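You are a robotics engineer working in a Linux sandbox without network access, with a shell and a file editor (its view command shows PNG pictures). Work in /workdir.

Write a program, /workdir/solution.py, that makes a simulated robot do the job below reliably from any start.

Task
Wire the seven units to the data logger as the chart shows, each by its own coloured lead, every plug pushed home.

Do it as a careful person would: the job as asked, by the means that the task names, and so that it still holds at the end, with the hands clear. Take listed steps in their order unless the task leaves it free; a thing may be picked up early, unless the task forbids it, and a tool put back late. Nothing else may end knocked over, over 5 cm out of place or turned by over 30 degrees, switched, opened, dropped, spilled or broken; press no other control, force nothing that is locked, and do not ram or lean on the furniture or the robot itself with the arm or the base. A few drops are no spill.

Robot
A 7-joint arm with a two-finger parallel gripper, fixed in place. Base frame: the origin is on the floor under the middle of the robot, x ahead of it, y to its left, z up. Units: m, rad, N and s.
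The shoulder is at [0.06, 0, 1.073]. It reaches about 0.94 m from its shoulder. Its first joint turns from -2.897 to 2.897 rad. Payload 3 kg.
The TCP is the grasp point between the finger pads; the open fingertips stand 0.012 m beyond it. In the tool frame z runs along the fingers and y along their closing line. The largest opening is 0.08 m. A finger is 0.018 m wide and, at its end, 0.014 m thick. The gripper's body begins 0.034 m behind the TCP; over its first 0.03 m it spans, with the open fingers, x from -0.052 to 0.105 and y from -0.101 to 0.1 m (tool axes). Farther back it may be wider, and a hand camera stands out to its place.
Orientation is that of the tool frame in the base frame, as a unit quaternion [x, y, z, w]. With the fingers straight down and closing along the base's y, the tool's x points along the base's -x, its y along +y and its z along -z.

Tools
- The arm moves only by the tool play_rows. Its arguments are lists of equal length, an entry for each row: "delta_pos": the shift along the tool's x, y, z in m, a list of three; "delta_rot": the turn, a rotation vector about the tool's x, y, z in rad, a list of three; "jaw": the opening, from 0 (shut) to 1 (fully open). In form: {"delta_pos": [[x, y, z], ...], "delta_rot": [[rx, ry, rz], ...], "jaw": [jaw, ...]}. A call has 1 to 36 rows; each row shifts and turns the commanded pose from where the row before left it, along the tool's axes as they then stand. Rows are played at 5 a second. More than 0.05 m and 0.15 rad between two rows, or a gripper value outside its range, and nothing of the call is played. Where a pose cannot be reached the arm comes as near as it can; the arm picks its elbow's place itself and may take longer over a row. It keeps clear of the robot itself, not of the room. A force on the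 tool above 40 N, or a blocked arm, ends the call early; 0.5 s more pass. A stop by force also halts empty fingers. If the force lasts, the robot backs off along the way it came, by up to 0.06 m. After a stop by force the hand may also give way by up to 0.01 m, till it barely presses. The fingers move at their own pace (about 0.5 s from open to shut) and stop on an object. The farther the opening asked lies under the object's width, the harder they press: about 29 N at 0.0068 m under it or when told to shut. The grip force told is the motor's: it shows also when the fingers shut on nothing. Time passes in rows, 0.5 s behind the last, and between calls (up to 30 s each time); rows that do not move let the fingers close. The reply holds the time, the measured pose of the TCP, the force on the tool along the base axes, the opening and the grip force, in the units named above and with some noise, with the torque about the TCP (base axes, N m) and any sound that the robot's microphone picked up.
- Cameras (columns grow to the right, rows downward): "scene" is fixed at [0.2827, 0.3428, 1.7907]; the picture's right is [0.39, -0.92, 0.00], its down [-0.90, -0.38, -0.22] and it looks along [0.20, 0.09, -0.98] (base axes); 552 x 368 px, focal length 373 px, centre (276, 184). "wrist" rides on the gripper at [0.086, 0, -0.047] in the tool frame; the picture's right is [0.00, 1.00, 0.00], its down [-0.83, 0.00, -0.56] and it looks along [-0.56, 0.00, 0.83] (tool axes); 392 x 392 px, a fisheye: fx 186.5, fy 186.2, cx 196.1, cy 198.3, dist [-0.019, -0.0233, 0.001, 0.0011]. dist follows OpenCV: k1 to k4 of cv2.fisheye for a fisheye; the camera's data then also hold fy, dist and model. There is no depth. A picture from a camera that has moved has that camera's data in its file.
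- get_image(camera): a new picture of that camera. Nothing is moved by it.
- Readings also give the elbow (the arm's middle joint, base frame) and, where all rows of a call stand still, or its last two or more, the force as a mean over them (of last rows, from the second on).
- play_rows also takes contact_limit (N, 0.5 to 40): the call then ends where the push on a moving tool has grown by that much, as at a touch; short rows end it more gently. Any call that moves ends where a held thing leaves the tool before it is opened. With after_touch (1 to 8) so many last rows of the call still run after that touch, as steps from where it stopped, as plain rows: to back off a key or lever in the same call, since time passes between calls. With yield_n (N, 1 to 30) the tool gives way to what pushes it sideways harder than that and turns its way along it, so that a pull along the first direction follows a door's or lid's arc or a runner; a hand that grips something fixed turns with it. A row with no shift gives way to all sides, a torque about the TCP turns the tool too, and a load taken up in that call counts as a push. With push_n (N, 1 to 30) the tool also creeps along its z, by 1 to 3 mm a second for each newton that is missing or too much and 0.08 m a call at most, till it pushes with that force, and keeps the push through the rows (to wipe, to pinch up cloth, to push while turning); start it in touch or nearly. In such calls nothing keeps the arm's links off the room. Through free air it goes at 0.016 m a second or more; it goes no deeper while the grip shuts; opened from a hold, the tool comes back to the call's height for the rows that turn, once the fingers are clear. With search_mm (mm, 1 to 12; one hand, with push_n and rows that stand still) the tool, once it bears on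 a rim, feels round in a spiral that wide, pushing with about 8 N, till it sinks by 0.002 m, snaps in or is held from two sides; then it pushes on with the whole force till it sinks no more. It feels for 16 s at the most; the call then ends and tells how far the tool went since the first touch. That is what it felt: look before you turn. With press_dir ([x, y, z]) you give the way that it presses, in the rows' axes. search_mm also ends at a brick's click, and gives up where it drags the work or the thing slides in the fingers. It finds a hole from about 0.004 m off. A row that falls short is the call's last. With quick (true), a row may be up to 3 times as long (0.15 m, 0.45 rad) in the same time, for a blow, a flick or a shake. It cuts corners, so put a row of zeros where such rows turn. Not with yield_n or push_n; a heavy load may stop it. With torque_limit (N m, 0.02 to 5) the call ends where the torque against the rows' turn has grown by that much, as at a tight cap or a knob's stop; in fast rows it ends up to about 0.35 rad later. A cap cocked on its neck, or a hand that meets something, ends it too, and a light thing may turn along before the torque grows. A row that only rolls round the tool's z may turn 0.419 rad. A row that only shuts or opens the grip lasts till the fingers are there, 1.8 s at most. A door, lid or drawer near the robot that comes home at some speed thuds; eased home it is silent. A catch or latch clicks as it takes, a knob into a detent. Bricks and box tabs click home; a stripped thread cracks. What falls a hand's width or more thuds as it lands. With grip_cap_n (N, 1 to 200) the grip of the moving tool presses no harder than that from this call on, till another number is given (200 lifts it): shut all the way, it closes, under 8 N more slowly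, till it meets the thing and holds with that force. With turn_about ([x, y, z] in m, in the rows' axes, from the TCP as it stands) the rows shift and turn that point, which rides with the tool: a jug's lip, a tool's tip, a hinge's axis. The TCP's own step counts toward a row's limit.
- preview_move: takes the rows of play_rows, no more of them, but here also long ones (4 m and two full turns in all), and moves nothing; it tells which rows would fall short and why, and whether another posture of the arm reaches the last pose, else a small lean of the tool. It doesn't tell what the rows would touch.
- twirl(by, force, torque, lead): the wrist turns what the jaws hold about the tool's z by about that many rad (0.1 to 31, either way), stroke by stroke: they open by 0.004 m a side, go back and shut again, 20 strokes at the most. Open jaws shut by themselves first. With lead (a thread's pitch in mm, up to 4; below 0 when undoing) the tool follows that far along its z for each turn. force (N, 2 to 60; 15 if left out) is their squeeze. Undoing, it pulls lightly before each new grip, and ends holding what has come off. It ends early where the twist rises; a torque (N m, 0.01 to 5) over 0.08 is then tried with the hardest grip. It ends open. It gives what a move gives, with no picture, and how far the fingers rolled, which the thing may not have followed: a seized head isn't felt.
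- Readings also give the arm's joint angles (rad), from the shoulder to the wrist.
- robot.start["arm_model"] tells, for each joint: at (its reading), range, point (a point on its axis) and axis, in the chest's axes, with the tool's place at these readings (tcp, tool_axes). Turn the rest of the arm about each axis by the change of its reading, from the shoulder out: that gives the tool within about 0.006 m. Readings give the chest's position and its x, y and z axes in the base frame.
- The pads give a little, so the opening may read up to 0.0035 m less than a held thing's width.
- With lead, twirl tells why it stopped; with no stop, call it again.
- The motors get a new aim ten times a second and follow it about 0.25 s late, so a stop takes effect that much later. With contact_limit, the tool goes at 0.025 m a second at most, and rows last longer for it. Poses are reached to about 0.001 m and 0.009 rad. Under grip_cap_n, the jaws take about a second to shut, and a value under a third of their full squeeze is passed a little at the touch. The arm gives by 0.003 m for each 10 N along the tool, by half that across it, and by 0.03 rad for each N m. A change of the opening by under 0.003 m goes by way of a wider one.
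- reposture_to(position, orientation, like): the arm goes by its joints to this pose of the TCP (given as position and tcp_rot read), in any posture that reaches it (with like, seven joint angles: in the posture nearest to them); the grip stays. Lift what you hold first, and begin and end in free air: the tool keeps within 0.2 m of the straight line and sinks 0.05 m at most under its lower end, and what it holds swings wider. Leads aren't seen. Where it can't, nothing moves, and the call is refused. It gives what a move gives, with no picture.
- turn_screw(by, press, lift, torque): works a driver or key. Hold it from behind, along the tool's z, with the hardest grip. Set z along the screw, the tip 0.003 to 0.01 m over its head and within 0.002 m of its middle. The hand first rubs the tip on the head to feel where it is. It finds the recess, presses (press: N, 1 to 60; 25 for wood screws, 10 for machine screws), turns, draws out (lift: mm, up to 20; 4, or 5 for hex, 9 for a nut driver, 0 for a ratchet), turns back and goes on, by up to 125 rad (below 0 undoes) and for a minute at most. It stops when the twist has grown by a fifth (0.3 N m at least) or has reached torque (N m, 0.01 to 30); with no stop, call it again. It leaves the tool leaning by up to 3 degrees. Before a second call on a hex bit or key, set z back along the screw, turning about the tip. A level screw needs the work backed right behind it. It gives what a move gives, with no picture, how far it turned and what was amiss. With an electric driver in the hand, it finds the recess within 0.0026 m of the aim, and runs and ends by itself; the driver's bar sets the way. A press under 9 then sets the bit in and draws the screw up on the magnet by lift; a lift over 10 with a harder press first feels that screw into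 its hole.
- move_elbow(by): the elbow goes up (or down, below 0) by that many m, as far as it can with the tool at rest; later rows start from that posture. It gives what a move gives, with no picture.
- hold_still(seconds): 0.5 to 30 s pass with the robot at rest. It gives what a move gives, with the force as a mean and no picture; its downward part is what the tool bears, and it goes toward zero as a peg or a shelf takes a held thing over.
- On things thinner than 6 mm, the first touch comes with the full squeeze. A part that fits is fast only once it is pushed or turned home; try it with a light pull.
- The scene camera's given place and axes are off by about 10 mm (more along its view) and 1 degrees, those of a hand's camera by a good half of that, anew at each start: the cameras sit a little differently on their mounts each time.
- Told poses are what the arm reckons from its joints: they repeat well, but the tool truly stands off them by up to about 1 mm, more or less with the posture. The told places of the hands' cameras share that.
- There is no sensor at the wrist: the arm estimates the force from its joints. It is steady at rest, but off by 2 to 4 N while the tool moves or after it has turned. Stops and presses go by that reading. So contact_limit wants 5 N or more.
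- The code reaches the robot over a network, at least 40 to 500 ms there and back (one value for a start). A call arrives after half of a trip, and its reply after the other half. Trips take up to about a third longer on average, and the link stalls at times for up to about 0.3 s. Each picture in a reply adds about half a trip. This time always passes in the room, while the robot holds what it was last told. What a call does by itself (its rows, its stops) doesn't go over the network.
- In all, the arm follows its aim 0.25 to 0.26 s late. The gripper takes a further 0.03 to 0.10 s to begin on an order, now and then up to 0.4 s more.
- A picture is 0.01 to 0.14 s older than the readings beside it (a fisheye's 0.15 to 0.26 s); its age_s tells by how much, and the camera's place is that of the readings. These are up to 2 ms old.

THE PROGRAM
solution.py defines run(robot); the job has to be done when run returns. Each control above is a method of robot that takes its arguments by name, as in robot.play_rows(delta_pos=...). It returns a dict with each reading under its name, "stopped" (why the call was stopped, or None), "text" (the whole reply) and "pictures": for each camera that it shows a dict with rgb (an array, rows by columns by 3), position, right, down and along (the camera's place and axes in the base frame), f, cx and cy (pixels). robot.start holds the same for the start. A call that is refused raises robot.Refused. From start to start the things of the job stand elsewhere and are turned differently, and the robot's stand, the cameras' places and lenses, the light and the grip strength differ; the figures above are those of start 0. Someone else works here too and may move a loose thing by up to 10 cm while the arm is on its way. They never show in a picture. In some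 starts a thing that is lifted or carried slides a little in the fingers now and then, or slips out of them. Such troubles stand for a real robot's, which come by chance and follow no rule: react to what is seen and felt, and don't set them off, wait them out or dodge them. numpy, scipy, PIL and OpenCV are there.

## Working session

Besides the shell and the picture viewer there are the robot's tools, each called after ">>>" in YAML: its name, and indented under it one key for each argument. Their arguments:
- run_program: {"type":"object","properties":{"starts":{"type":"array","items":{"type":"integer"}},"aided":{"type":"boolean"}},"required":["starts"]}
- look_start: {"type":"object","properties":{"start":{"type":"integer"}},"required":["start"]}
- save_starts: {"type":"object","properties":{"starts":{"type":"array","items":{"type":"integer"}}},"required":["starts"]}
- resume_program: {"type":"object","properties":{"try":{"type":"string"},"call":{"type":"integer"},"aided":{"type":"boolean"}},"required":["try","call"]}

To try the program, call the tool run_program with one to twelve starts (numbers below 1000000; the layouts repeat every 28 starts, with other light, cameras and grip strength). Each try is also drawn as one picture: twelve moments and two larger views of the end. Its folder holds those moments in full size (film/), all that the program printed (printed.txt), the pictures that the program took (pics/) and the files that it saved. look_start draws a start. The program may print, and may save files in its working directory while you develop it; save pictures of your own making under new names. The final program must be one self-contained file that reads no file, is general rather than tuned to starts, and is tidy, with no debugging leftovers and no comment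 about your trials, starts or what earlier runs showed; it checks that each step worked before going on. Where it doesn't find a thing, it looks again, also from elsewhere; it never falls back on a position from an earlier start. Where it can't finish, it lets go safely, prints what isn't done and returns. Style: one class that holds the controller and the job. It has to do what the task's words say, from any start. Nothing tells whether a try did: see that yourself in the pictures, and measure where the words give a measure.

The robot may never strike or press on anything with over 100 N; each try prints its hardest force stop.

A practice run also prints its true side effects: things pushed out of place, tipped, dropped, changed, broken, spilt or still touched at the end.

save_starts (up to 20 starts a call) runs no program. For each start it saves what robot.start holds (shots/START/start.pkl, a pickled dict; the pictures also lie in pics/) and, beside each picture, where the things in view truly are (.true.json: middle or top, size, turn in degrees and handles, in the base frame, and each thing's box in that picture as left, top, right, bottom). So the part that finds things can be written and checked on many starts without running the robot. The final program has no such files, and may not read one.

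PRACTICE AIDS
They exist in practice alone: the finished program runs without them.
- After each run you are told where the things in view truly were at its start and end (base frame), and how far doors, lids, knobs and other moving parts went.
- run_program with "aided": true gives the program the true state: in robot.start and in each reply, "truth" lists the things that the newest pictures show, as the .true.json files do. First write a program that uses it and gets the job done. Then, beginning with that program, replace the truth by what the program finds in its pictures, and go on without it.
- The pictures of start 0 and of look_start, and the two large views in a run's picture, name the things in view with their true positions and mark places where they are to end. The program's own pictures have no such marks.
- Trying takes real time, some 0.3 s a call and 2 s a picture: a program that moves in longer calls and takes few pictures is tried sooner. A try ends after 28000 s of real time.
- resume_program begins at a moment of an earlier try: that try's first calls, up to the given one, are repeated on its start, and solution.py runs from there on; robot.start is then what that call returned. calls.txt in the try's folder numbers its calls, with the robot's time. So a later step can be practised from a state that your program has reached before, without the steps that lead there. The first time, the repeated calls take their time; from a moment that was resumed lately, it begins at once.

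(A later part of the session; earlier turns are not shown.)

>>> run_program:
  starts: [0,17,3,8]
  aided: true

```text
start 0: the program ran to its end; ended at 848 s after 652 calls; force stops 0; side effects: none; picture: runs/011_start0/film.png
truly, at the start (base frame, m): red lead middle [0.348, 0.452, 0.745]; red plug middle [0.413, 0.588, 0.746], turned -30.0 degrees; red plug middle [0.423, 0.54, 0.747], turned -16.0 degrees; green lead middle [0.187, 0.62, 0.743]; green plug middle [0.3, 0.693, 0.746], turned -67.0 degrees; green plug middle [0.319, 0.649, 0.746], turned -67.0 degrees; yellow lead middle [0.458, 0.371, 0.744]; yellow plug middle [0.575, 0.45, 0.746], turned -62.0 degrees; yellow plug middle [0.584, 0.412, 0.746], turned -60.0 degrees; blue lead middle [0.353, 0.392, 0.744]; blue plug middle [0.435, 0.477, 0.747], turned -66.0 degrees; blue plug middle [0.478, 0.471, 0.747], turned -49.0 degrees; white lead middle [0.674, 0.16, 0.743]; white plug middle [0.757, 0.267, 0.746], turned -28.0 degrees; white plug middle [0.715, 0.289, 0.746], turned -28.0 degrees; purple lead middle [0.509, 0.35, 0.744]
truly, at the end (base frame, m): red lead middle [0.405, 0.541, 0.761]; red plug middle [0.356, 0.73, 0.78], turned -45.0 degrees; red plug middle [0.593, 0.492, 0.78], turned -45.0 degrees; green lead middle [0.403, 0.511, 0.756]; green plug middle [0.407, 0.675, 0.78], turned -44.0 degrees; green plug middle [0.565, 0.518, 0.78], turned -45.0 degrees; yellow lead middle [0.486, 0.467, 0.763]; yellow plug middle [0.647, 0.439, 0.78], turned -45.0 degrees; yellow plug middle [0.462, 0.624, 0.78], turned -45.0 degrees; blue lead middle [0.471, 0.433, 0.757]; blue plug middle [0.514, 0.571, 0.78], turned -45.0 degrees; blue plug middle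 [0.62, 0.465, 0.78], turned -45.0 degrees; white lead middle [0.659, 0.243, 0.756]; white plug middle [0.778, 0.304, 0.78], turned -45.0 degrees; white plug middle [0.699, 0.383, 0.779], turned -45.0 degrees; purple lead middle [0.667, 0.248, 0.759]
ellow->BUMPER at [-98.3, -99.3] 73 m0.95 grip None hold c1.9 h56 d104
[317] t=476 yellow->port 4 at [-73.4, -162.5] 30 m0.82 grip c5.1 h30 d6 sh hold c0.8 h30 d32
   DRAW [317] t=476 yellow [-73.4, -162.5] c0.8 h30 d32  to [-43.4, -180.0]
[330] t=496 yellow->BUMPER at [-97.4, -100.1] 65 m0.92 grip None hold c1.4 h65 d84
[330] t=496 yellow->port 4 at [-51.3, -178.1] 5 m0.96 grip c0.3 h5 d2 hold c0.3 h5 d9
     near [-0.3, 0.2, 0.1] pitch 7 m0.93
     hand port 4 w 0.0112 [([0.6, 1.4, -1.2], 89)]
     entry [0.0, -4.4, 0.1]  [-0.8, -1.6, -2.5]
     press [0.4, 0.4, 0.1] snap [-1.5, -2.9, 2.6]
[349] t=525 yellow->BUMPER at [-89.7, -104.2] 74 m0.95 grip None hold c2.6 h48 d60
   DRAW [349] t=525 yellow [-89.7, -104.2] c2.6 h48 d60  to [-19.7, -150.0]
[365] t=547 yellow->BUMPER at [-76.6, -117.3] 41 m0.82 grip c2.0 h41 d2 hold c1.0 h44 d44
     near [0.1, 0.7, -1.7] pitch 6 m0.84
     hand BUMPER w 0.0112 [([-1.4, 1.0, -1.2], 87)]
     entry [0.1, -4.2, 0.7]  [1.3, -2.2, 2.6]
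     press [0.2, 0.6, 0.7] snap [-0.5, -0.1, 1.2]
     seat CAMERA [0.1, 0.4, -0.4] m0.93
     seat FORCE [-0.4, 0.8, 0.1] m0.94
     seat BEACON [-0.3, -0.0, 0.2] m0.90
     seat BUMPER [-0.2, 2.8, 1.8] m0.14
the yellow plug has come out of BUMPER
     seat port 3 [-0.0, 1.0, -0.6] m0.94
     seat port 1 [-0.7, 0.7, -0.4] m0.92
     seat port 2 [-0.5, 0.1, -0.1] m0.93
     seat port 4 [0.1, 0.6, -0.3] m0.93
     seat port 5 [-0.0, 0.2, -0.9] m0.93
     seat port 6 [-0.1, -1.6, -0.1] m0.98
     seat port 7 [0.2, 0.0, -0.4] m0.94
     seat port 4 [-0.4, -0.2, -0.2] m0.90
     seat TRACKER [0.1, 0.7, -0.7] m0.91
     seat SONAR [-0.2, -0.8, 0.1] m0.94
     seat 12 V [0.2, -0.0, -0.3] m0.85
no free yellow plug was seen
no free yellow plug was seen
no free yellow plug was seen
no free yellow plug was seen
no free yellow plug was seen
no free yellow plug was seen
no free yellow plug was seen
no free yellow plug was seen
     seat CAMERA [0.2, 0.3, -0.4] m0.93
     seat FORCE [-0.4, 0.5, 0.0] m0.94
     seat BEACON [-0.4, -0.3, 0.3] m0.88
     seat port 3 [-0.0, 0.4, -0.7] m0.94
     seat port 1 [-0.5, 0.3, -0.6] m0.92
     seat port 2 [-0.4, -0.3, -0.4] m0.91
     seat port 4 [0.1, -0.0, -0.4] m0.94
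     seat port 5 [-0.2, 0.6, -0.6] m0.94
     seat port 6 [-0.2, -0.9, -0.1] m0.98
     seat port 7 [0.2, 0.4, -0.3] m0.94
     seat port 4 [-0.6, 0.1, 0.1] m0.91
     seat TRACKER [0.0, 0.5, -0.7] m0.93
     seat SONAR [-0.2, -0.8, 0.1] m0.95
     seat 12 V [0.2, 0.0, -0.3] m0.88
FILLED 13 t 843.1

start 17: the program ran to its end; ended at 1278 s after 1094 calls; force stops 0; side effects: none; picture: runs/011_start17/film.png
truly, at the start (base frame, m): red lead middle [0.347, 0.439, 0.743]; red plug middle [0.416, 0.558, 0.746], turned -40.0 degrees; red plug middle [0.453, 0.527, 0.746], turned -40.0 degrees; green lead middle [0.216, 0.583, 0.743]; green plug middle [0.319, 0.67, 0.746], turned -60.0 degrees; green plug middle [0.343, 0.629, 0.746], turned -60.0 degrees; yellow lead middle [0.491, 0.278, 0.743]; yellow plug middle [0.589, 0.371, 0.746], turned -55.0 degrees; yellow plug middle [0.617, 0.335, 0.746], turned -57.0 degrees; blue lead middle [0.447, 0.318, 0.744]; blue plug middle [0.508, 0.44, 0.747], turned -34.0 degrees; blue plug middle [0.548, 0.413, 0.747], turned -41.0 degrees; white lead middle [0.713, 0.125, 0.743]; white plug middle [0.808, 0.221, 0.746], turned -34.0 degrees; white plug middle [0.768, 0.248, 0.746], turned -34.0 degrees; purple lead middle [0.614, 0.173, 0.743]
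truly, at the end (base frame, m): red lead middle [0.44, 0.507, 0.76]; red plug middle [0.391, 0.695, 0.78], turned -44.0 degrees; red plug middle [0.629, 0.457, 0.78], turned -45.0 degrees; green lead middle [0.438, 0.491, 0.766]; green plug middle [0.442, 0.64, 0.78], turned 135.0 degrees; green plug middle [0.6, 0.482, 0.78], turned 133.0 degrees; yellow lead middle [0.523, 0.428, 0.765]; yellow plug middle [0.682, 0.403, 0.78], turned -45.0 degrees; yellow plug middle [0.497, 0.589, 0.78], turned -45.0 degrees; blue lead middle [0.512, 0.392, 0.756]; blue plug middle [0.55, 0.536, 0.78], turned -45.0 degrees; blue plug middle [0.656, 0.43, 0.78], turned -45.0 degrees; white lead middle [0.719, 0.206, 0.773]; white plug middle [0.814, 0.268, 0.78], turned 136.0 degrees; white plug middle [0.735, 0.348, 0.78], turned -45.0 degrees; purple lead middle [0.727, 0.239, 0.77]
 [-0.4, 0.7, -0.9] m0.94
     seat port 6 [-0.9, -0.4, -0.4] m0.97
     seat port 4 [-1.0, -0.7, 0.8] m0.87
     seat TRACKER [-1.4, 2.2, -1.9] m0.58
     seat SONAR [-1.0, -0.2, 0.5] m0.62
no free orange plug was seen
no free orange plug was seen
no free orange plug was seen
no free orange plug was seen
no free orange plug was seen
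no free orange plug was seen
no free orange plug was seen
no free orange plug was seen
[758] t=934 green->FORCE at [-333.6, -128.2] 69 m0.95 grip c6.5 h52 d6 sh hold c2.0 h52 d151
   DRAW [758] t=934 green [-333.6, -128.2] c2.0 h52 d151  to [-273.6, -80.0]
[771] t=956 green->FORCE at [-251.0, -105.4] -18 m0.97 grip c0.0 h-18 d2 hold c0.3 h-18 d3
     near [0.5, 0.4, 2.2] pitch 9 m0.90
the fingers closed to 0.0200 m on the green plug
[786] t=971 green->FORCE at [-251.3, -106.1] -19 m0.97 grip c2.0 h-19 d2 hold c0.3 h-19 d9
     near [0.2, 0.1, 3.4] pitch 6 m0.91
the fingers closed to 0.0108 m on the green plug
[801] t=988 green->FORCE at [-248.3, -105.1] -12 m0.98 grip c0.6 h-12 d2 hold c0.3 h-12 d9
     near [0.3, 0.0, 3.5] pitch 6 m0.90
the fingers closed to 0.0113 m on the green plug
[813] t=1000 green->FORCE at [-241.2, -104.7] -13 m0.98 grip c0.0 h-13 d2 hold c0.3 h-13 d3
     near [0.3, 0.3, 3.1] pitch 8 m0.90
the fingers closed to 0.0110 m on the green plug
[828] t=1015 green->FORCE at [-238.1, -103.8] -14 m0.97 grip c1.3 h-14 d2 hold c0.3 h-14 d9
     near [0.2, 0.4, 2.7] pitch 9 m0.90
     hand FORCE w 0.017 [([0.4, -0.6, -2.7], 90)]
     entry [0.0, -8.8, -0.2]  [-0.2, -1.1, 1.0]
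   [841] t=1034.9 stop: stopped in row 2: it sank and bears again, or is held from two sides; the comman [-1.5, -0.2, 0.7]
     search [-0.1, 0.4, 0.8] snap [-0.9, -1.2, 0.7]
no free yellow plug was seen
no free yellow plug was seen
no free yellow plug was seen
no free yellow plug was seen
no free yellow plug was seen
no free yellow plug was seen
no free yellow plug was seen
no free yellow plug was seen
     seat CAMERA [-0.1, 1.3, -1.2] m0.94
     seat BEACON [-0.4, -0.0, 0.5] m0.88
     seat FORCE [-1.3, 0.6, 0.7] m0.91
     seat port 3 [-0.3, 0.7, -0.8] m0.93
     seat port 2 [-0.8, 0.1, -0.1] m0.92
     seat port 1 [-1.0, 0.4, -0.3] m0.84
     seat port 4 [-0.2, 0.4, -0.6] m0.95
     seat port 5 [-1.1, 0.5, -0.2] m0.92
     seat port 7 [-0.3, 0.9, -0.7] m0.94
     seat port 6 [-0.8, -0.1, -0.4] m0.97
     seat port 4 [-0.9, -0.3, 0.7] m0.88
     seat TRACKER [-1.2, 3.0, -1.7] m0.64
     seat SONAR [-0.9, 1.5, 0.6] m0.74
FILLED 12 t 1273.6

start 3: the program ran to its end; ended at 981 s after 794 calls; force stops 1, the hardest at 40 N; side effects: none; picture: runs/011_start3/film.png
truly, at the start (base frame, m): red lead middle [0.306, 0.346, 0.743]; red plug middle [0.436, 0.394, 0.746], turned -80.0 degrees; red plug middle [0.444, 0.346, 0.746], turned -80.0 degrees; green lead middle [0.16, 0.382, 0.743]; green plug middle [0.275, 0.453, 0.746], turned -68.0 degrees; green plug middle [0.293, 0.409, 0.746], turned -68.0 degrees; yellow lead middle [0.47, 0.08, 0.743]; yellow plug middle [0.563, 0.181, 0.746], turned -53.0 degrees; yellow plug middle [0.593, 0.143, 0.746], turned -53.0 degrees; blue lead middle [0.424, 0.154, 0.743]; blue plug middle [0.465, 0.285, 0.747], turned -27.0 degrees; blue plug middle [0.507, 0.263, 0.747], turned -28.0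 degrees; white lead middle [0.675, -0.058, 0.743]; white plug middle [0.753, 0.053, 0.746], turned -25.0 degrees; white plug middle [0.71, 0.073, 0.746], turned -25.0 degrees; purple lead middle [0.577, 0.002, 0.743]
truly, at the end (base frame, m): red lead middle [0.406, 0.328, 0.763]; red plug middle [0.356, 0.518, 0.78], turned -45.0 degrees; red plug middle [0.593, 0.28, 0.78], turned -45.0 degrees; green lead middle [0.402, 0.3, 0.757]; green plug middle [0.407, 0.464, 0.78], turned -45.0 degrees; green plug middle [0.565, 0.306, 0.78], turned -45.0 degrees; yellow lead middle [0.472, 0.237, 0.761]; yellow plug middle [0.462, 0.412, 0.78], turned -45.0 degrees; yellow plug middle [0.647, 0.227, 0.78], turned -45.0 degrees; blue lead middle [0.475, 0.216, 0.756]; blue plug middle [0.515, 0.359, 0.78], turned -45.0 degrees; blue plug middle [0.62, 0.253, 0.78], turned -45.0 degrees; white lead middle [0.646, 0.042, 0.758]; white plug middle [0.778, 0.092, 0.78], turned -45.0 degrees; white plug middle [0.699, 0.171, 0.78], turned -45.0 degrees; purple lead middle [0.671, 0.03, 0.764]
rt 5 [-0.2, 0.2, -0.6] m0.94
     seat port 6 [-0.1, -1.1, -0.1] m0.98
     seat TRACKER [0.2, -0.4, -0.9] m0.90
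     seat SONAR [-0.0, -1.1, -0.5] m0.95
     seat 12 V [0.3, -0.6, 0.0] m0.93
no free yellow plug was seen
no free yellow plug was seen
no free yellow plug was seen
no free yellow plug was seen
no free yellow plug was seen
no free yellow plug was seen
no free yellow plug was seen
no free yellow plug was seen
[659] t=810 orange->port 7 at [277.5, -75.7] 23 m0.94 grip c13.3 h23 d6 hold c0.8 h23 d32
   DRAW [659] t=810 orange [277.5, -75.7] c0.8 h23 d32  to [307.5, -110.0]
[676] t=830 orange->port 7 at [268.6, -80.4] 33 m0.92 grip c21.5 h15 d2 sh hold c0.9 h33 d32
   DRAW [676] t=830 orange [268.6, -80.4] c0.9 h33 d32  to [308.6, -110.0]
[693] t=850 orange->port 7 at [273.7, -93.3] 28 m0.95 grip c16.2 h28 d6 hold c0.8 h28 d26
   DRAW [693] t=850 orange [273.7, -93.3] c0.8 h28 d26  to [303.7, -100.0]
     near [0.2, 0.6, -1.5] pitch 8 m0.95
[706] t=870 orange->port 7 at [277.1, -78.4] 23 m0.95 grip c13.8 h23 d6 hold c0.8 h23 d28
   DRAW [706] t=870 orange [277.1, -78.4] c0.8 h23 d28  to [307.1, -110.0]
[723] t=891 orange->port 7 at [276.9, -92.2] 28 m0.95 grip c11.9 h28 d6 hold c0.8 h28 d26
   DRAW [723] t=891 orange [276.9, -92.2] c0.8 h28 d26  to [306.9, -110.0]
     near [0.2, 0.9, -1.3] pitch 9 m0.95
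[737] t=910 orange->port 7 at [277.2, -92.8] 28 m0.95 grip c10.3 h28 d6 hold c0.9 h28 d26
   DRAW [737] t=910 orange [277.2, -92.8] c0.9 h28 d26  to [307.2, -110.0]
     near [0.0, 0.6, -0.8] pitch 9 m0.95
[754] t=930 orange->port 7 at [275.2, -95.4] 31 m0.95 grip c13.3 h31 d6 hold c0.8 h31 d26
   DRAW [754] t=930 orange [275.2, -95.4] c0.8 h31 d26  to [305.2, -100.0]
     near [0.0, 0.7, -1.4] pitch 8 m0.95
[768] t=949 orange->port 7 at [279.0, -82.9] 25 m0.95 grip c9.9 h25 d6 hold c0.8 h25 d26
   DRAW [768] t=949 orange [279.0, -82.9] c0.8 h25 d26  to [299.0, -120.0]
     near [0.1, 0.9, -1.6] pitch 7 m0.95
     seat CAMERA [0.3, -0.5, -0.1] m0.93
     seat FORCE [-0.3, 0.5, -0.0] m0.94
     seat BEACON [-0.2, -0.5, -0.1] m0.90
     seat port 3 [0.1, -0.2, -0.5] m0.94
     seat port 1 [-0.6, 0.1, -0.4] m0.91
     seat port 2 [-0.3, -0.4, -0.2] m0.94
     seat port 4 [0.2, -0.0, -0.1] m0.94
     seat port 4 [-0.4, -0.2, 0.1] m0.91
     seat port 5 [-0.3, 0.3, -0.7] m0.93
     seat port 6 [-0.1, -1.0, -0.3] m0.97
     seat TRACKER [0.3, 0.9, -0.6] m0.93
     seat SONAR [-0.2, -0.4, -0.2] m0.92
     seat 12 V [0.5, 0.4, 0.6] m0.94
FILLED 12 t 976.9

start 8: the program ran to its end; ended at 757 s after 573 calls; force stops 0; side effects: none; picture: runs/011_start8/film.png
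truly, at the start (base frame, m): red lead middle [0.305, 0.426, 0.743]; red plug middle [0.337, 0.56, 0.746], turned -24.0 degrees; red plug middle [0.381, 0.541, 0.746], turned -24.0 degrees; green lead middle [0.165, 0.469, 0.743]; green plug middle [0.221, 0.592, 0.746], turned -35.0 degrees; green plug middle [0.261, 0.565, 0.746], turned -35.0 degrees; yellow lead middle [0.451, 0.333, 0.743]; yellow plug middle [0.557, 0.419, 0.746], turned -54.0 degrees; yellow plug middle [0.579, 0.381, 0.746], turned -59.0 degrees; blue lead middle [0.405, 0.367, 0.744]; blue plug middle [0.46, 0.49, 0.747], turned -32.0 degrees; blue plug middle [0.501, 0.466, 0.747], turned -34.0 degrees; white lead middle [0.584, 0.126, 0.743]; white plug middle [0.69, 0.21, 0.746], turned -41.0 degrees; white plug middle [0.654, 0.242, 0.746], turned -41.0 degrees; purple lead middle [0.506, 0.169, 0.743]
truly, at the end (base frame, m): red lead middle [0.369, 0.506, 0.761]; red plug middle [0.32, 0.695, 0.78], turned -45.0 degrees; red plug middle [0.558, 0.457, 0.78], turned -45.0 degrees; green lead middle [0.367, 0.475, 0.76]; green plug middle [0.371, 0.64, 0.78], turned -45.0 degrees; green plug middle [0.529, 0.482, 0.78], turned -45.0 degrees; yellow lead middle [0.438, 0.414, 0.76]; yellow plug middle [0.426, 0.589, 0.78], turned -45.0 degrees; yellow plug middle [0.612, 0.403, 0.78], turned -45.0 degrees; blue lead middle [0.444, 0.389, 0.756]; blue plug middle [0.479, 0.536, 0.78], turned -45.0 degrees; blue plug middle [0.585, 0.43, 0.78], turned -45.0 degrees; white lead middle [0.607, 0.222, 0.758]; white plug middle [0.743, 0.269, 0.78], turned -45.0 degrees; white plug middle [0.664, 0.348, 0.78], turned -45.0 degrees; purple lead middle [0.632, 0.21, 0.76]
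rt 1 w 0.0172 [([0.4, -1.4, -0.4], 90)]
     entry [0.5, -3.8, -0.3]  [1.1, 0.7, 0.9]
     press [0.1, 0.1, -0.1] snap [1.1, -1.6, -1.1]
[250] t=391 green->FORCE at [-407.3, -152.0] 65 m0.96 grip c0.0 h65 d3 hold c0.3 h65 d3
     near [0.1, 0.5, -1.6] pitch 2 m0.94
     hand FORCE w 0.0172 [([-0.2, -2.4, 0.6], 90)]
     entry [0.2, -4.3, 0.2]  [0.9, -0.8, -2.0]
     press [-0.2, 0.8, 0.3] snap [1.6, -0.6, 0.0]
[269] t=424 orange->port 7 at [287.5, -120.9] -17 m0.96 grip c0.1 h-17 d3 hold c0.3 h-17 d9
[269] t=424 orange->12 V at [333.5, -134.7] -16 m0.96 grip c0.0 h-16 d2 hold c0.4 h-16 d3
     near [0.1, 0.4, -0.6] pitch 5 m0.97
     hand port 7 w 0.0121 []
     entry [0.5, -4.1, -1.8]  [-2.0, -0.9, 0.3]
     press [0.4, 1.1, -1.2] snap [-5.7, -20.3, 5.7]
[288] t=454 orange->12 V at [332.4, -131.3] -50 m0.97 grip c0.0 h-50 d2 hold c0.3 h-50 d3
     near [0.2, 0.7, -1.3] pitch 5 m0.97
     hand 12 V w 0.0121 []
     entry [0.4, -2.8, -0.3]  [0.2, 0.1, 1.6]
     press [0.5, 1.7, -0.4] snap [-4.8, -20.1, 3.8]
     seat BUMPER [-0.5, 2.9, 1.4] m0.12
the yellow plug has come out of BUMPER
     seat CAMERA [0.0, -0.6, -0.7] m0.94
     seat BEACON [-0.4, -1.4, 0.0] m0.82
     seat FORCE [-1.0, -0.1, 0.3] m0.92
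     seat port 4 [-0.1, 0.1, -0.8] m0.93
     seat port 3 [-0.3, 0.7, -1.2] m0.92
     seat port 2 [-0.6, -0.1, -0.3] m0.92
     seat port 1 [-0.9, 0.1, -0.4] m0.89
     seat port 4 [-0.7, -0.4, 0.2] m0.85
     seat port 5 [-0.6, 0.2, -0.7] m0.91
     seat port 6 [-0.5, -1.1, -0.4] m0.98
     seat port 7 [-0.0, 0.2, -0.7] m0.94
     seat TRACKER [-0.4, 0.3, -1.2] m0.94
     seat SONAR [-0.8, -1.2, 0.5] m0.93
     seat 12 V [-0.1, 0.5, -0.7] m0.89
no free yellow plug was seen
no free yellow plug was seen
no free yellow plug was seen
no free yellow plug was seen
no free yellow plug was seen
no free yellow plug was seen
no free yellow plug was seen
no free yellow plug was seen
     seat CAMERA [-0.0, -0.4, -0.9] m0.94
     seat BEACON [-0.3, -1.4, 0.1] m0.84
     seat FORCE [-1.0, -0.2, 0.4] m0.91
     seat port 4 [-0.1, -0.0, -0.9] m0.93
     seat port 3 [-0.5, 0.3, -1.2] m0.94
     seat port 2 [-0.7, -0.5, -0.4] m0.94
     seat port 1 [-1.0, -0.1, -0.4] m0.89
     seat port 4 [-0.9, -0.6, 0.4] m0.85
     seat port 5 [-0.8, 0.2, -0.6] m0.92
     seat port 6 [-0.8, -0.5, -0.6] m0.97
     seat port 7 [-0.3, 0.4, -1.0] m0.94
     seat TRACKER [-0.5, 0.3, -1.3] m0.93
     seat SONAR [-0.7, -0.8, 0.7] m0.96
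     seat 12 V [-0.1, 0.6, -0.8] m0.87
FILLED 13 t 751.9
```

```bash
cd /workdir && for s in 0 8; do echo == $s; grep -v "seat \|no free" runs/011_start$s/printed.txt; done
```

```text
== 0
frame [0.6564 0.4472 0.7412] mount [2.4, -5.5, 8.6, -8.8, 5.6, 3.1]
order ('purple', 'white', 'blue', 'green', 'red', 'orange', 'yellow') {('purple', 'red'): 0.3, ('purple', 'orange'): 0.4, ('purple', 'yellow'): 0.9, ('blue', 'red'): 0.6, ('blue', 'yellow'): 1.7, ('green', 'red'): 0.2, ('red', 'yellow'): 1.0}
[28] t=40 purple->port 5 at [48.6, -55.0] -39 m0.90 grip c1.2 h-13 d2 hold c0.9 h-39 d40
[28] t=40 purple->TRACKER at [79.0, -114.8] -47 m0.96 grip c0.0 h-47 d3 hold c0.3 h-47 d3
     near [-0.2, 0.9, -1.8] pitch 6 m0.96
     hand TRACKER w 0.0152 []
     entry [0.3, -3.5, -0.7]  [-0.4, -1.8, -3.2]
     press [0.6, 1.5, -0.4] snap [-5.1, -17.6, 2.8]
[47] t=71 purple->port 5 at [60.8, -24.7] -35 m0.91 grip None hold c1.0 h-24 d52
   DRAW [47] t=71 purple [60.8, -24.7] c1.0 h-24 d52  to [60.8, -80.0]
[60] t=91 purple->port 5 at [59.9, -79.1] -3 m0.95 grip c0.0 h-3 d2 hold c0.3 h-3 d3
     near [0.1, 1.2, -1.8] pitch 7 m0.96
     hand port 5 w 0.0152 []
     entry [0.2, -4.1, 0.1]  [-1.1, -1.6, 1.7]
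     press [0.4, 1.5, 0.4] snap [-2.7, -17.6, 1.9]
[79] t=120 white->port 6 at [153.6, -70.3] 21 m0.98 grip c0.1 h13 d2 hold c0.3 h21 d9
[79] t=120 white->SONAR at [198.9, -55.6] 18 m0.98 grip c0.1 h9 d2 hold c0.6 h18 d14
     near [0.0, 0.1, -0.2] pitch 3 m0.99
     hand port 6 w 0.0171 [([-1.2, 0.0, -1.2], 95)]
     entry [0.2, -5.5, -0.8]  [0.5, -0.9, -0.6]
   [92] t=142.3 stop: stopped in row 2: it sank and bears again, or is held from two sides; the comman [-2.7, -2.3, -1.4]
     search [0.4, -0.8, -0.4] snap [-0.3, -3.5, -1.4]
[98] t=148 white->SONAR at [199.4, -53.9] 22 m0.98 grip c0.5 h14 d6 hold c0.7 h8 d3
     near [0.2, 0.0, -0.3] pitch 3 m0.99
     hand SONAR w 0.0172 [([-0.2, -0.5, -1.2], 90)]
     entry [0.5, -4.6, -0.7]  [1.8, -0.7, -1.5]
     press [0.5, 0.5, -0.5] snap [-0.5, -1.3, 0.4]
[117] t=175 blue->CAMERA at [-178.5, -136.4] -22 m0.96 grip c0.1 h-22 d3 hold c0.3 h-22 d3
[117] t=175 blue->port 3 at [-143.5, -110.8] -4 m0.96 grip c1.2 h-21 d2 hold c0.8 h-4 d32
     near [-0.1, 0.0, 0.1] pitch -5 m0.97
     hand CAMERA w 0.0152 [([-0.7, 0.8, -1.2], 90)]
     entry [-0.2, -3.9, 0.5]  [0.8, 1.1, -1.2]
     press [-0.1, 0.1, 0.6] snap [1.4, -2.8, 0.0]
[136] t=204 blue->port 3 at [-123.5, -73.0] 4 m0.94 grip c0.0 h4 d2 hold c0.3 h4 d3
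     near [-0.1, 0.9, -1.4] pitch 5 m0.95
     hand port 3 w 0.0152 [([-1.0, 0.3, -1.2], 90)]
     entry [-0.0, -2.3, 0.0]  [0.6, 2.3, -0.9]
     press [0.3, 1.3, 0.1] snap [-0.8, -17.3, 2.2]
[155] t=233 green->FORCE at [-425.4, -77.2] -22 m0.93 grip c0.0 h-22 d3 hold c0.3 h-22 d3
[155] t=233 green->port 1 at [-380.9, -95.7] -23 m0.95 grip c0.0 h-23 d2 hold c0.3 h-23 d3
     near [-0.1, 0.9, -1.5] pitch 3 m0.96
     hand port 1 w 0.0172 [([-0.7, -1.6, -1.2], 91)]
     entry [-0.2, -3.2, -1.2]  [-0.8, -1.6, -0.4]
     press [0.0, 1.5, -0.9] snap [-0.0, -20.2, 0.9]
[174] t=264 green->FORCE at [-420.2, -74.2] 51 m0.94 grip c0.9 h34 d6 hold c0.9 h54 d40
     near [0.3, 0.9, -1.1] pitch 1 m0.95
     hand FORCE w 0.0172 [([-1.3, 0.2, -1.2], 90)]
     entry [0.2, -6.6, -0.4]  [-0.7, -0.7, 1.4]
   [187] t=285.9 stop: stopped in row 2: it sank and bears again, or is held from two sides; the comman [-1.4, -1.9, -1.2]
     search [0.2, -1.5, -0.5] snap [0.4, -2.3, -1.2]
[193] t=291 red->BEACON at [-270.1, -73.2] 15 m0.96 grip c1.0 h15 d6 hold c0.7 h15 d14
[193] t=291 red->port 2 at [-237.5, -70.8] 28 m0.93 grip c0.8 h19 d3 hold c0.8 h28 d26
     near [-0.1, 0.7, -1.5] pitch 4 m0.94
     hand port 2 w 0.0112 [([-0.5, 2.0, -0.2], 89)]
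     entry [-0.0, -2.7, -0.3]  [1.8, 3.8, -0.6]
     press [0.2, 0.5, -0.5] snap [0.0, -16.8, 4.5]
[212] t=320 red->BEACON at [-271.6, -71.2] 16 m0.95 grip c0.0 h16 d3 hold c0.3 h16 d3
     near [-0.2, 0.9, -1.7] pitch 7 m0.95
     hand BEACON w 0.0111 [([-0.6, 0.1, -1.2], 90)]
     entry [0.3, -2.7, -0.6]  [0.8, 3.5, -0.9]
     press [-0.1, 0.8, -0.4] snap [3.2, -17.2, 2.6]
[231] t=351 orange->port 7 at [244.1, -164.6] 16 m0.95 grip c0.0 h16 d2 hold c0.3 h16 d3
[231] t=351 orange->12 V at [290.3, -151.1] 16 m0.95 grip c0.0 h16 d2 hold c0.3 h16 d3
     near [-0.0, 0.5, -1.0] pitch 5 m0.96
     hand port 7 w 0.0122 []
     entry [0.3, -4.0, -0.7]  [0.1, 2.3, -1.3]
     press [0.3, 0.2, -0.6] snap [0.2, -1.9, 1.1]
[251] t=379 orange->12 V at [296.1, -141.0] -48 m0.96 grip c0.0 h-48 d2 hold c0.3 h-48 d3
     near [-0.2, 0.9, -1.8] pitch 7 m0.96
     hand 12 V w 0.0122 []
     entry [-0.0, -3.6, 0.2]  [-0.0, 0.1, 0.3]
     press [0.2, 1.3, 0.1] snap [-1.1, -1.9, -0.7]
[272] t=409 yellow->BUMPER at [-41.7, -129.3] 68 m0.97 grip c119.7 h43 d6 sh hold c1.1 h68 d52
[272] t=409 yellow->port 4 at [-31.7, -117.8] 81 m0.97 grip None hold c3.5 h52 d72
   DRAW [272] t=409 yellow [-41.7, -129.3] c1.1 h68 d52  to [-21.7, -160.0]
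[288] t=433 yellow->BUMPER at [-93.4, -100.4] 76 m0.96 grip None hold c2.9 h48 d88
[288] t=433 yellow->port 4 at [-76.3, -132.5] 39 m0.89 grip c8.3 h39 d1 hold c1.0 h41 d40
   DRAW [288] t=433 yellow [-76.3, -132.5] c1.0 h41 d40  to [-26.3, -160.0]
[301] t=454 yellow->BUMPER at [-92.9, -100.5] 75 m0.95 grip None hold c2.7 h46 d72
[301] t=454 yellow->port 4 at [-81.4, -133.5] 44 m0.83 grip c4.0 h44 d1 hold c1.0 h44 d44
   DRAW [301] t=454 yellow [-81.4, -133.5] c1.0 h44 d44  to [-31.4, -170.0]
[317] t=476 yellow->BUMPER at [-98.3, -99.3] 73 m0.95 grip None hold c1.9 h56 d104
[317] t=476 yellow->port 4 at [-73.4, -162.5] 30 m0.82 grip c5.1 h30 d6 sh hold c0.8 h30 d32
   DRAW [317] t=476 yellow [-73.4, -162.5] c0.8 h30 d32  to [-43.4, -180.0]
[330] t=496 yellow->BUMPER at [-97.4, -100.1] 65 m0.92 grip None hold c1.4 h65 d84
[330] t=496 yellow->port 4 at [-51.3, -178.1] 5 m0.96 grip c0.3 h5 d2 hold c0.3 h5 d9
     near [-0.3, 0.2, 0.1] pitch 7 m0.93
     hand port 4 w 0.0112 [([0.6, 1.4, -1.2], 89)]
     entry [0.0, -4.4, 0.1]  [-0.8, -1.6, -2.5]
     press [0.4, 0.4, 0.1] snap [-1.5, -2.9, 2.6]
[349] t=525 yellow->BUMPER at [-89.7, -104.2] 74 m0.95 grip None hold c2.6 h48 d60
   DRAW [349] t=525 yellow [-89.7, -104.2] c2.6 h48 d60  to [-19.7, -150.0]
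[365] t=547 yellow->BUMPER at [-76.6, -117.3] 41 m0.82 grip c2.0 h41 d2 hold c1.0 h44 d44
     near [0.1, 0.7, -1.7] pitch 6 m0.84
     hand BUMPER w 0.0112 [([-1.4, 1.0, -1.2], 87)]
     entry [0.1, -4.2, 0.7]  [1.3, -2.2, 2.6]
     press [0.2, 0.6, 0.7] snap [-0.5, -0.1, 1.2]
the yellow plug has come out of BUMPER
FILLED 13 t 843.1
== 8
frame [0.6204 0.4127 0.7404] mount [4.5, 0.2, 4.6, -5.9, -5.7, -1.1]
order ('yellow', 'blue', 'purple', 'white', 'red', 'green', 'orange') {('yellow', 'blue'): 0.2, ('yellow', 'red'): 1.0, ('purple', 'white'): 0.3, ('red', 'green'): 0.2}
[28] t=41 yellow->BUMPER at [-51.3, -42.6] -8 m0.91 grip c0.0 h-8 d3 hold c0.3 h-8 d3
[28] t=41 yellow->port 4 at [-8.8, -53.8] -14 m0.94 grip c0.0 h-14 d2 hold c0.3 h-14 d3
     near [0.0, 1.0, -1.3] pitch 7 m0.93
     hand BUMPER w 0.0113 [([0.4, 2.0, -1.4], 89)]
     entry [0.1, -5.5, -0.0]  [0.1, -0.7, -1.4]
     press [-0.1, -0.8, -0.0] snap [1.4, -4.4, 1.2]
[47] t=72 yellow->port 4 at [-11.3, -52.2] -37 m0.89 grip c1.2 h-19 d6 hold c0.9 h-37 d40
     near [-0.5, 1.7, -2.3] pitch 5 m0.91
     hand port 4 w 0.0113 [([0.3, 1.7, -0.4], 91)]
     entry [0.3, -5.1, -0.6]  [1.2, 0.2, -0.7]
     press [0.4, -0.4, -0.5] snap [-0.1, -3.7, -0.8]
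[66] t=102 blue->CAMERA at [-169.1, -59.2] 10 m0.94 grip c0.0 h10 d2 hold c0.3 h10 d3
[66] t=102 blue->port 3 at [-124.4, -51.8] -1 m0.90 grip c0.0 h-1 d3 hold c0.3 h-1 d3
     near [-0.1, 1.6, -1.9] pitch 6 m0.94
     hand port 3 w 0.0152 [([0.1, -0.8, 0.6], 91)]
     entry [0.2, -2.2, -0.6]  [2.4, 0.4, -1.1]
     press [0.1, 2.4, -0.3] snap [1.6, -15.8, 0.9]
[85] t=131 blue->CAMERA at [-169.7, -59.2] 7 m0.92 grip c0.0 h7 d2 hold c0.3 h7 d3
     near [0.3, 1.7, -1.9] pitch 8 m0.93
     hand CAMERA w 0.0152 [([-0.3, -1.0, -0.4], 91)]
     entry [-0.0, -3.0, 0.5]  [-0.7, -0.7, 1.3]
     press [-0.1, 1.7, 0.7] snap [1.4, -20.9, 2.1]
[104] t=159 purple->port 5 at [37.2, -128.4] 13 m0.93 grip c0.0 h13 d2 hold c0.3 h13 d3
[104] t=159 purple->TRACKER at [83.9, -117.5] 13 m0.94 grip c0.0 h13 d2 hold c0.3 h13 d3
     near [0.1, 0.7, -1.5] pitch 4 m0.94
     hand TRACKER w 0.0152 []
     entry [0.7, -3.6, -0.2]  [-2.1, -1.7, -1.9]
     press [0.7, 1.7, -0.1] snap [-3.7, -15.5, 1.4]
[123] t=190 purple->port 5 at [37.9, -126.1] 47 m0.95 grip c0.0 h47 d2 hold c0.3 h47 d3
     near [0.3, 0.7, -1.0] pitch 3 m0.92
     hand port 5 w 0.0152 []
     entry [0.6, -3.3, -0.9]  [-1.0, -0.4, 0.4]
     press [0.4, 1.4, -1.0] snap [-1.0, -18.8, 1.5]
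[142] t=220 white->port 6 at [142.7, -96.5] 4 m0.94 grip c0.0 h4 d3 hold c0.3 h4 d3
[142] t=220 white->SONAR at [190.4, -93.0] 4 m0.96 grip c0.0 h4 d2 hold c0.3 h4 d3
     near [-0.0, 0.2, -0.0] pitch 1 m0.96
     hand port 6 w 0.0172 [([0.6, -0.4, 0.6], 90)]
     entry [0.7, -3.2, -0.8]  [-0.2, 2.5, -1.8]
     press [0.6, 0.8, -0.9] snap [-3.1, -21.9, 3.7]
[161] t=249 white->SONAR at [191.2, -91.7] 2 m0.93 grip c0.0 h2 d3 hold c0.3 h2 d3
     near [0.0, 0.2, -0.5] pitch 0 m0.96
     hand SONAR w 0.0172 [([0.2, -0.9, -0.4], 90)]
     entry [0.2, -4.2, -1.0]  [3.3, -0.2, -1.3]
     press [0.5, 0.2, -0.9] snap [-3.6, -20.7, 2.2]
[180] t=279 red->BEACON at [-305.8, -97.9] 21 m0.95 grip c0.0 h21 d3 hold c0.3 h21 d3
[180] t=279 red->port 2 at [-261.0, -80.2] 21 m0.94 grip c19.4 h21 d2 hold c1.2 h18 d68
     near [0.7, 0.7, -2.0] pitch 2 m0.93
     hand BEACON w 0.0113 [([0.5, 1.8, 0.6], 91)]
     entry [0.2, -4.3, -0.3]  [-0.0, 0.8, -1.9]
     press [0.1, -0.3, -0.4] snap [1.4, -1.1, -4.2]
[199] t=309 red->port 2 at [-261.4, -76.1] -19 m0.91 grip c24.1 h-2 d6 sh hold c0.8 h-19 d32
   DRAW [199] t=309 red [-261.4, -76.1] c0.8 h-19 d32  to [-301.4, -80.0]
[212] t=329 red->port 2 at [-292.6, -73.3] -18 m0.95 grip c1.2 h-18 d2 hold c0.3 h-18 d3
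     near [-0.4, 1.4, -1.7] pitch 8 m0.94
     hand port 2 w 0.0113 [([0.6, 1.8, 1.1], 92)]
     entry [0.2, -5.6, -1.7]  [0.5, -2.3, -3.1]
     press [0.4, -0.0, -1.4] snap [-0.3, -19.9, 0.1]
[231] t=361 green->FORCE at [-410.7, -155.3] 11 m0.94 grip c0.0 h11 d3 hold c0.3 h11 d3
[231] t=361 green->port 1 at [-363.4, -146.5] 10 m0.95 grip c0.0 h10 d2 hold c0.3 h10 d3
     near [-0.1, 0.5, -0.8] pitch 1 m0.95
     hand port 1 w 0.0172 [([0.4, -1.4, -0.4], 90)]
     entry [0.5, -3.8, -0.3]  [1.1, 0.7, 0.9]
     press [0.1, 0.1, -0.1] snap [1.1, -1.6, -1.1]
[250] t=391 green->FORCE at [-407.3, -152.0] 65 m0.96 grip c0.0 h65 d3 hold c0.3 h65 d3
     near [0.1, 0.5, -1.6] pitch 2 m0.94
     hand FORCE w 0.0172 [([-0.2, -2.4, 0.6], 90)]
     entry [0.2, -4.3, 0.2]  [0.9, -0.8, -2.0]
     press [-0.2, 0.8, 0.3] snap [1.6, -0.6, 0.0]
[269] t=424 orange->port 7 at [287.5, -120.9] -17 m0.96 grip c0.1 h-17 d3 hold c0.3 h-17 d9
[269] t=424 orange->12 V at [333.5, -134.7] -16 m0.96 grip c0.0 h-16 d2 hold c0.4 h-16 d3
     near [0.1, 0.4, -0.6] pitch 5 m0.97
     hand port 7 w 0.0121 []
     entry [0.5, -4.1, -1.8]  [-2.0, -0.9, 0.3]
     press [0.4, 1.1, -1.2] snap [-5.7, -20.3, 5.7]
[288] t=454 orange->12 V at [332.4, -131.3] -50 m0.97 grip c0.0 h-50 d2 hold c0.3 h-50 d3
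     near [0.2, 0.7, -1.3] pitch 5 m0.97
     hand 12 V w 0.0121 []
     entry [0.4, -2.8, -0.3]  [0.2, 0.1, 1.6]
     press [0.5, 1.7, -0.4] snap [-4.8, -20.1, 3.8]
the yellow plug has come out of BUMPER
FILLED 13 t 751.9
```

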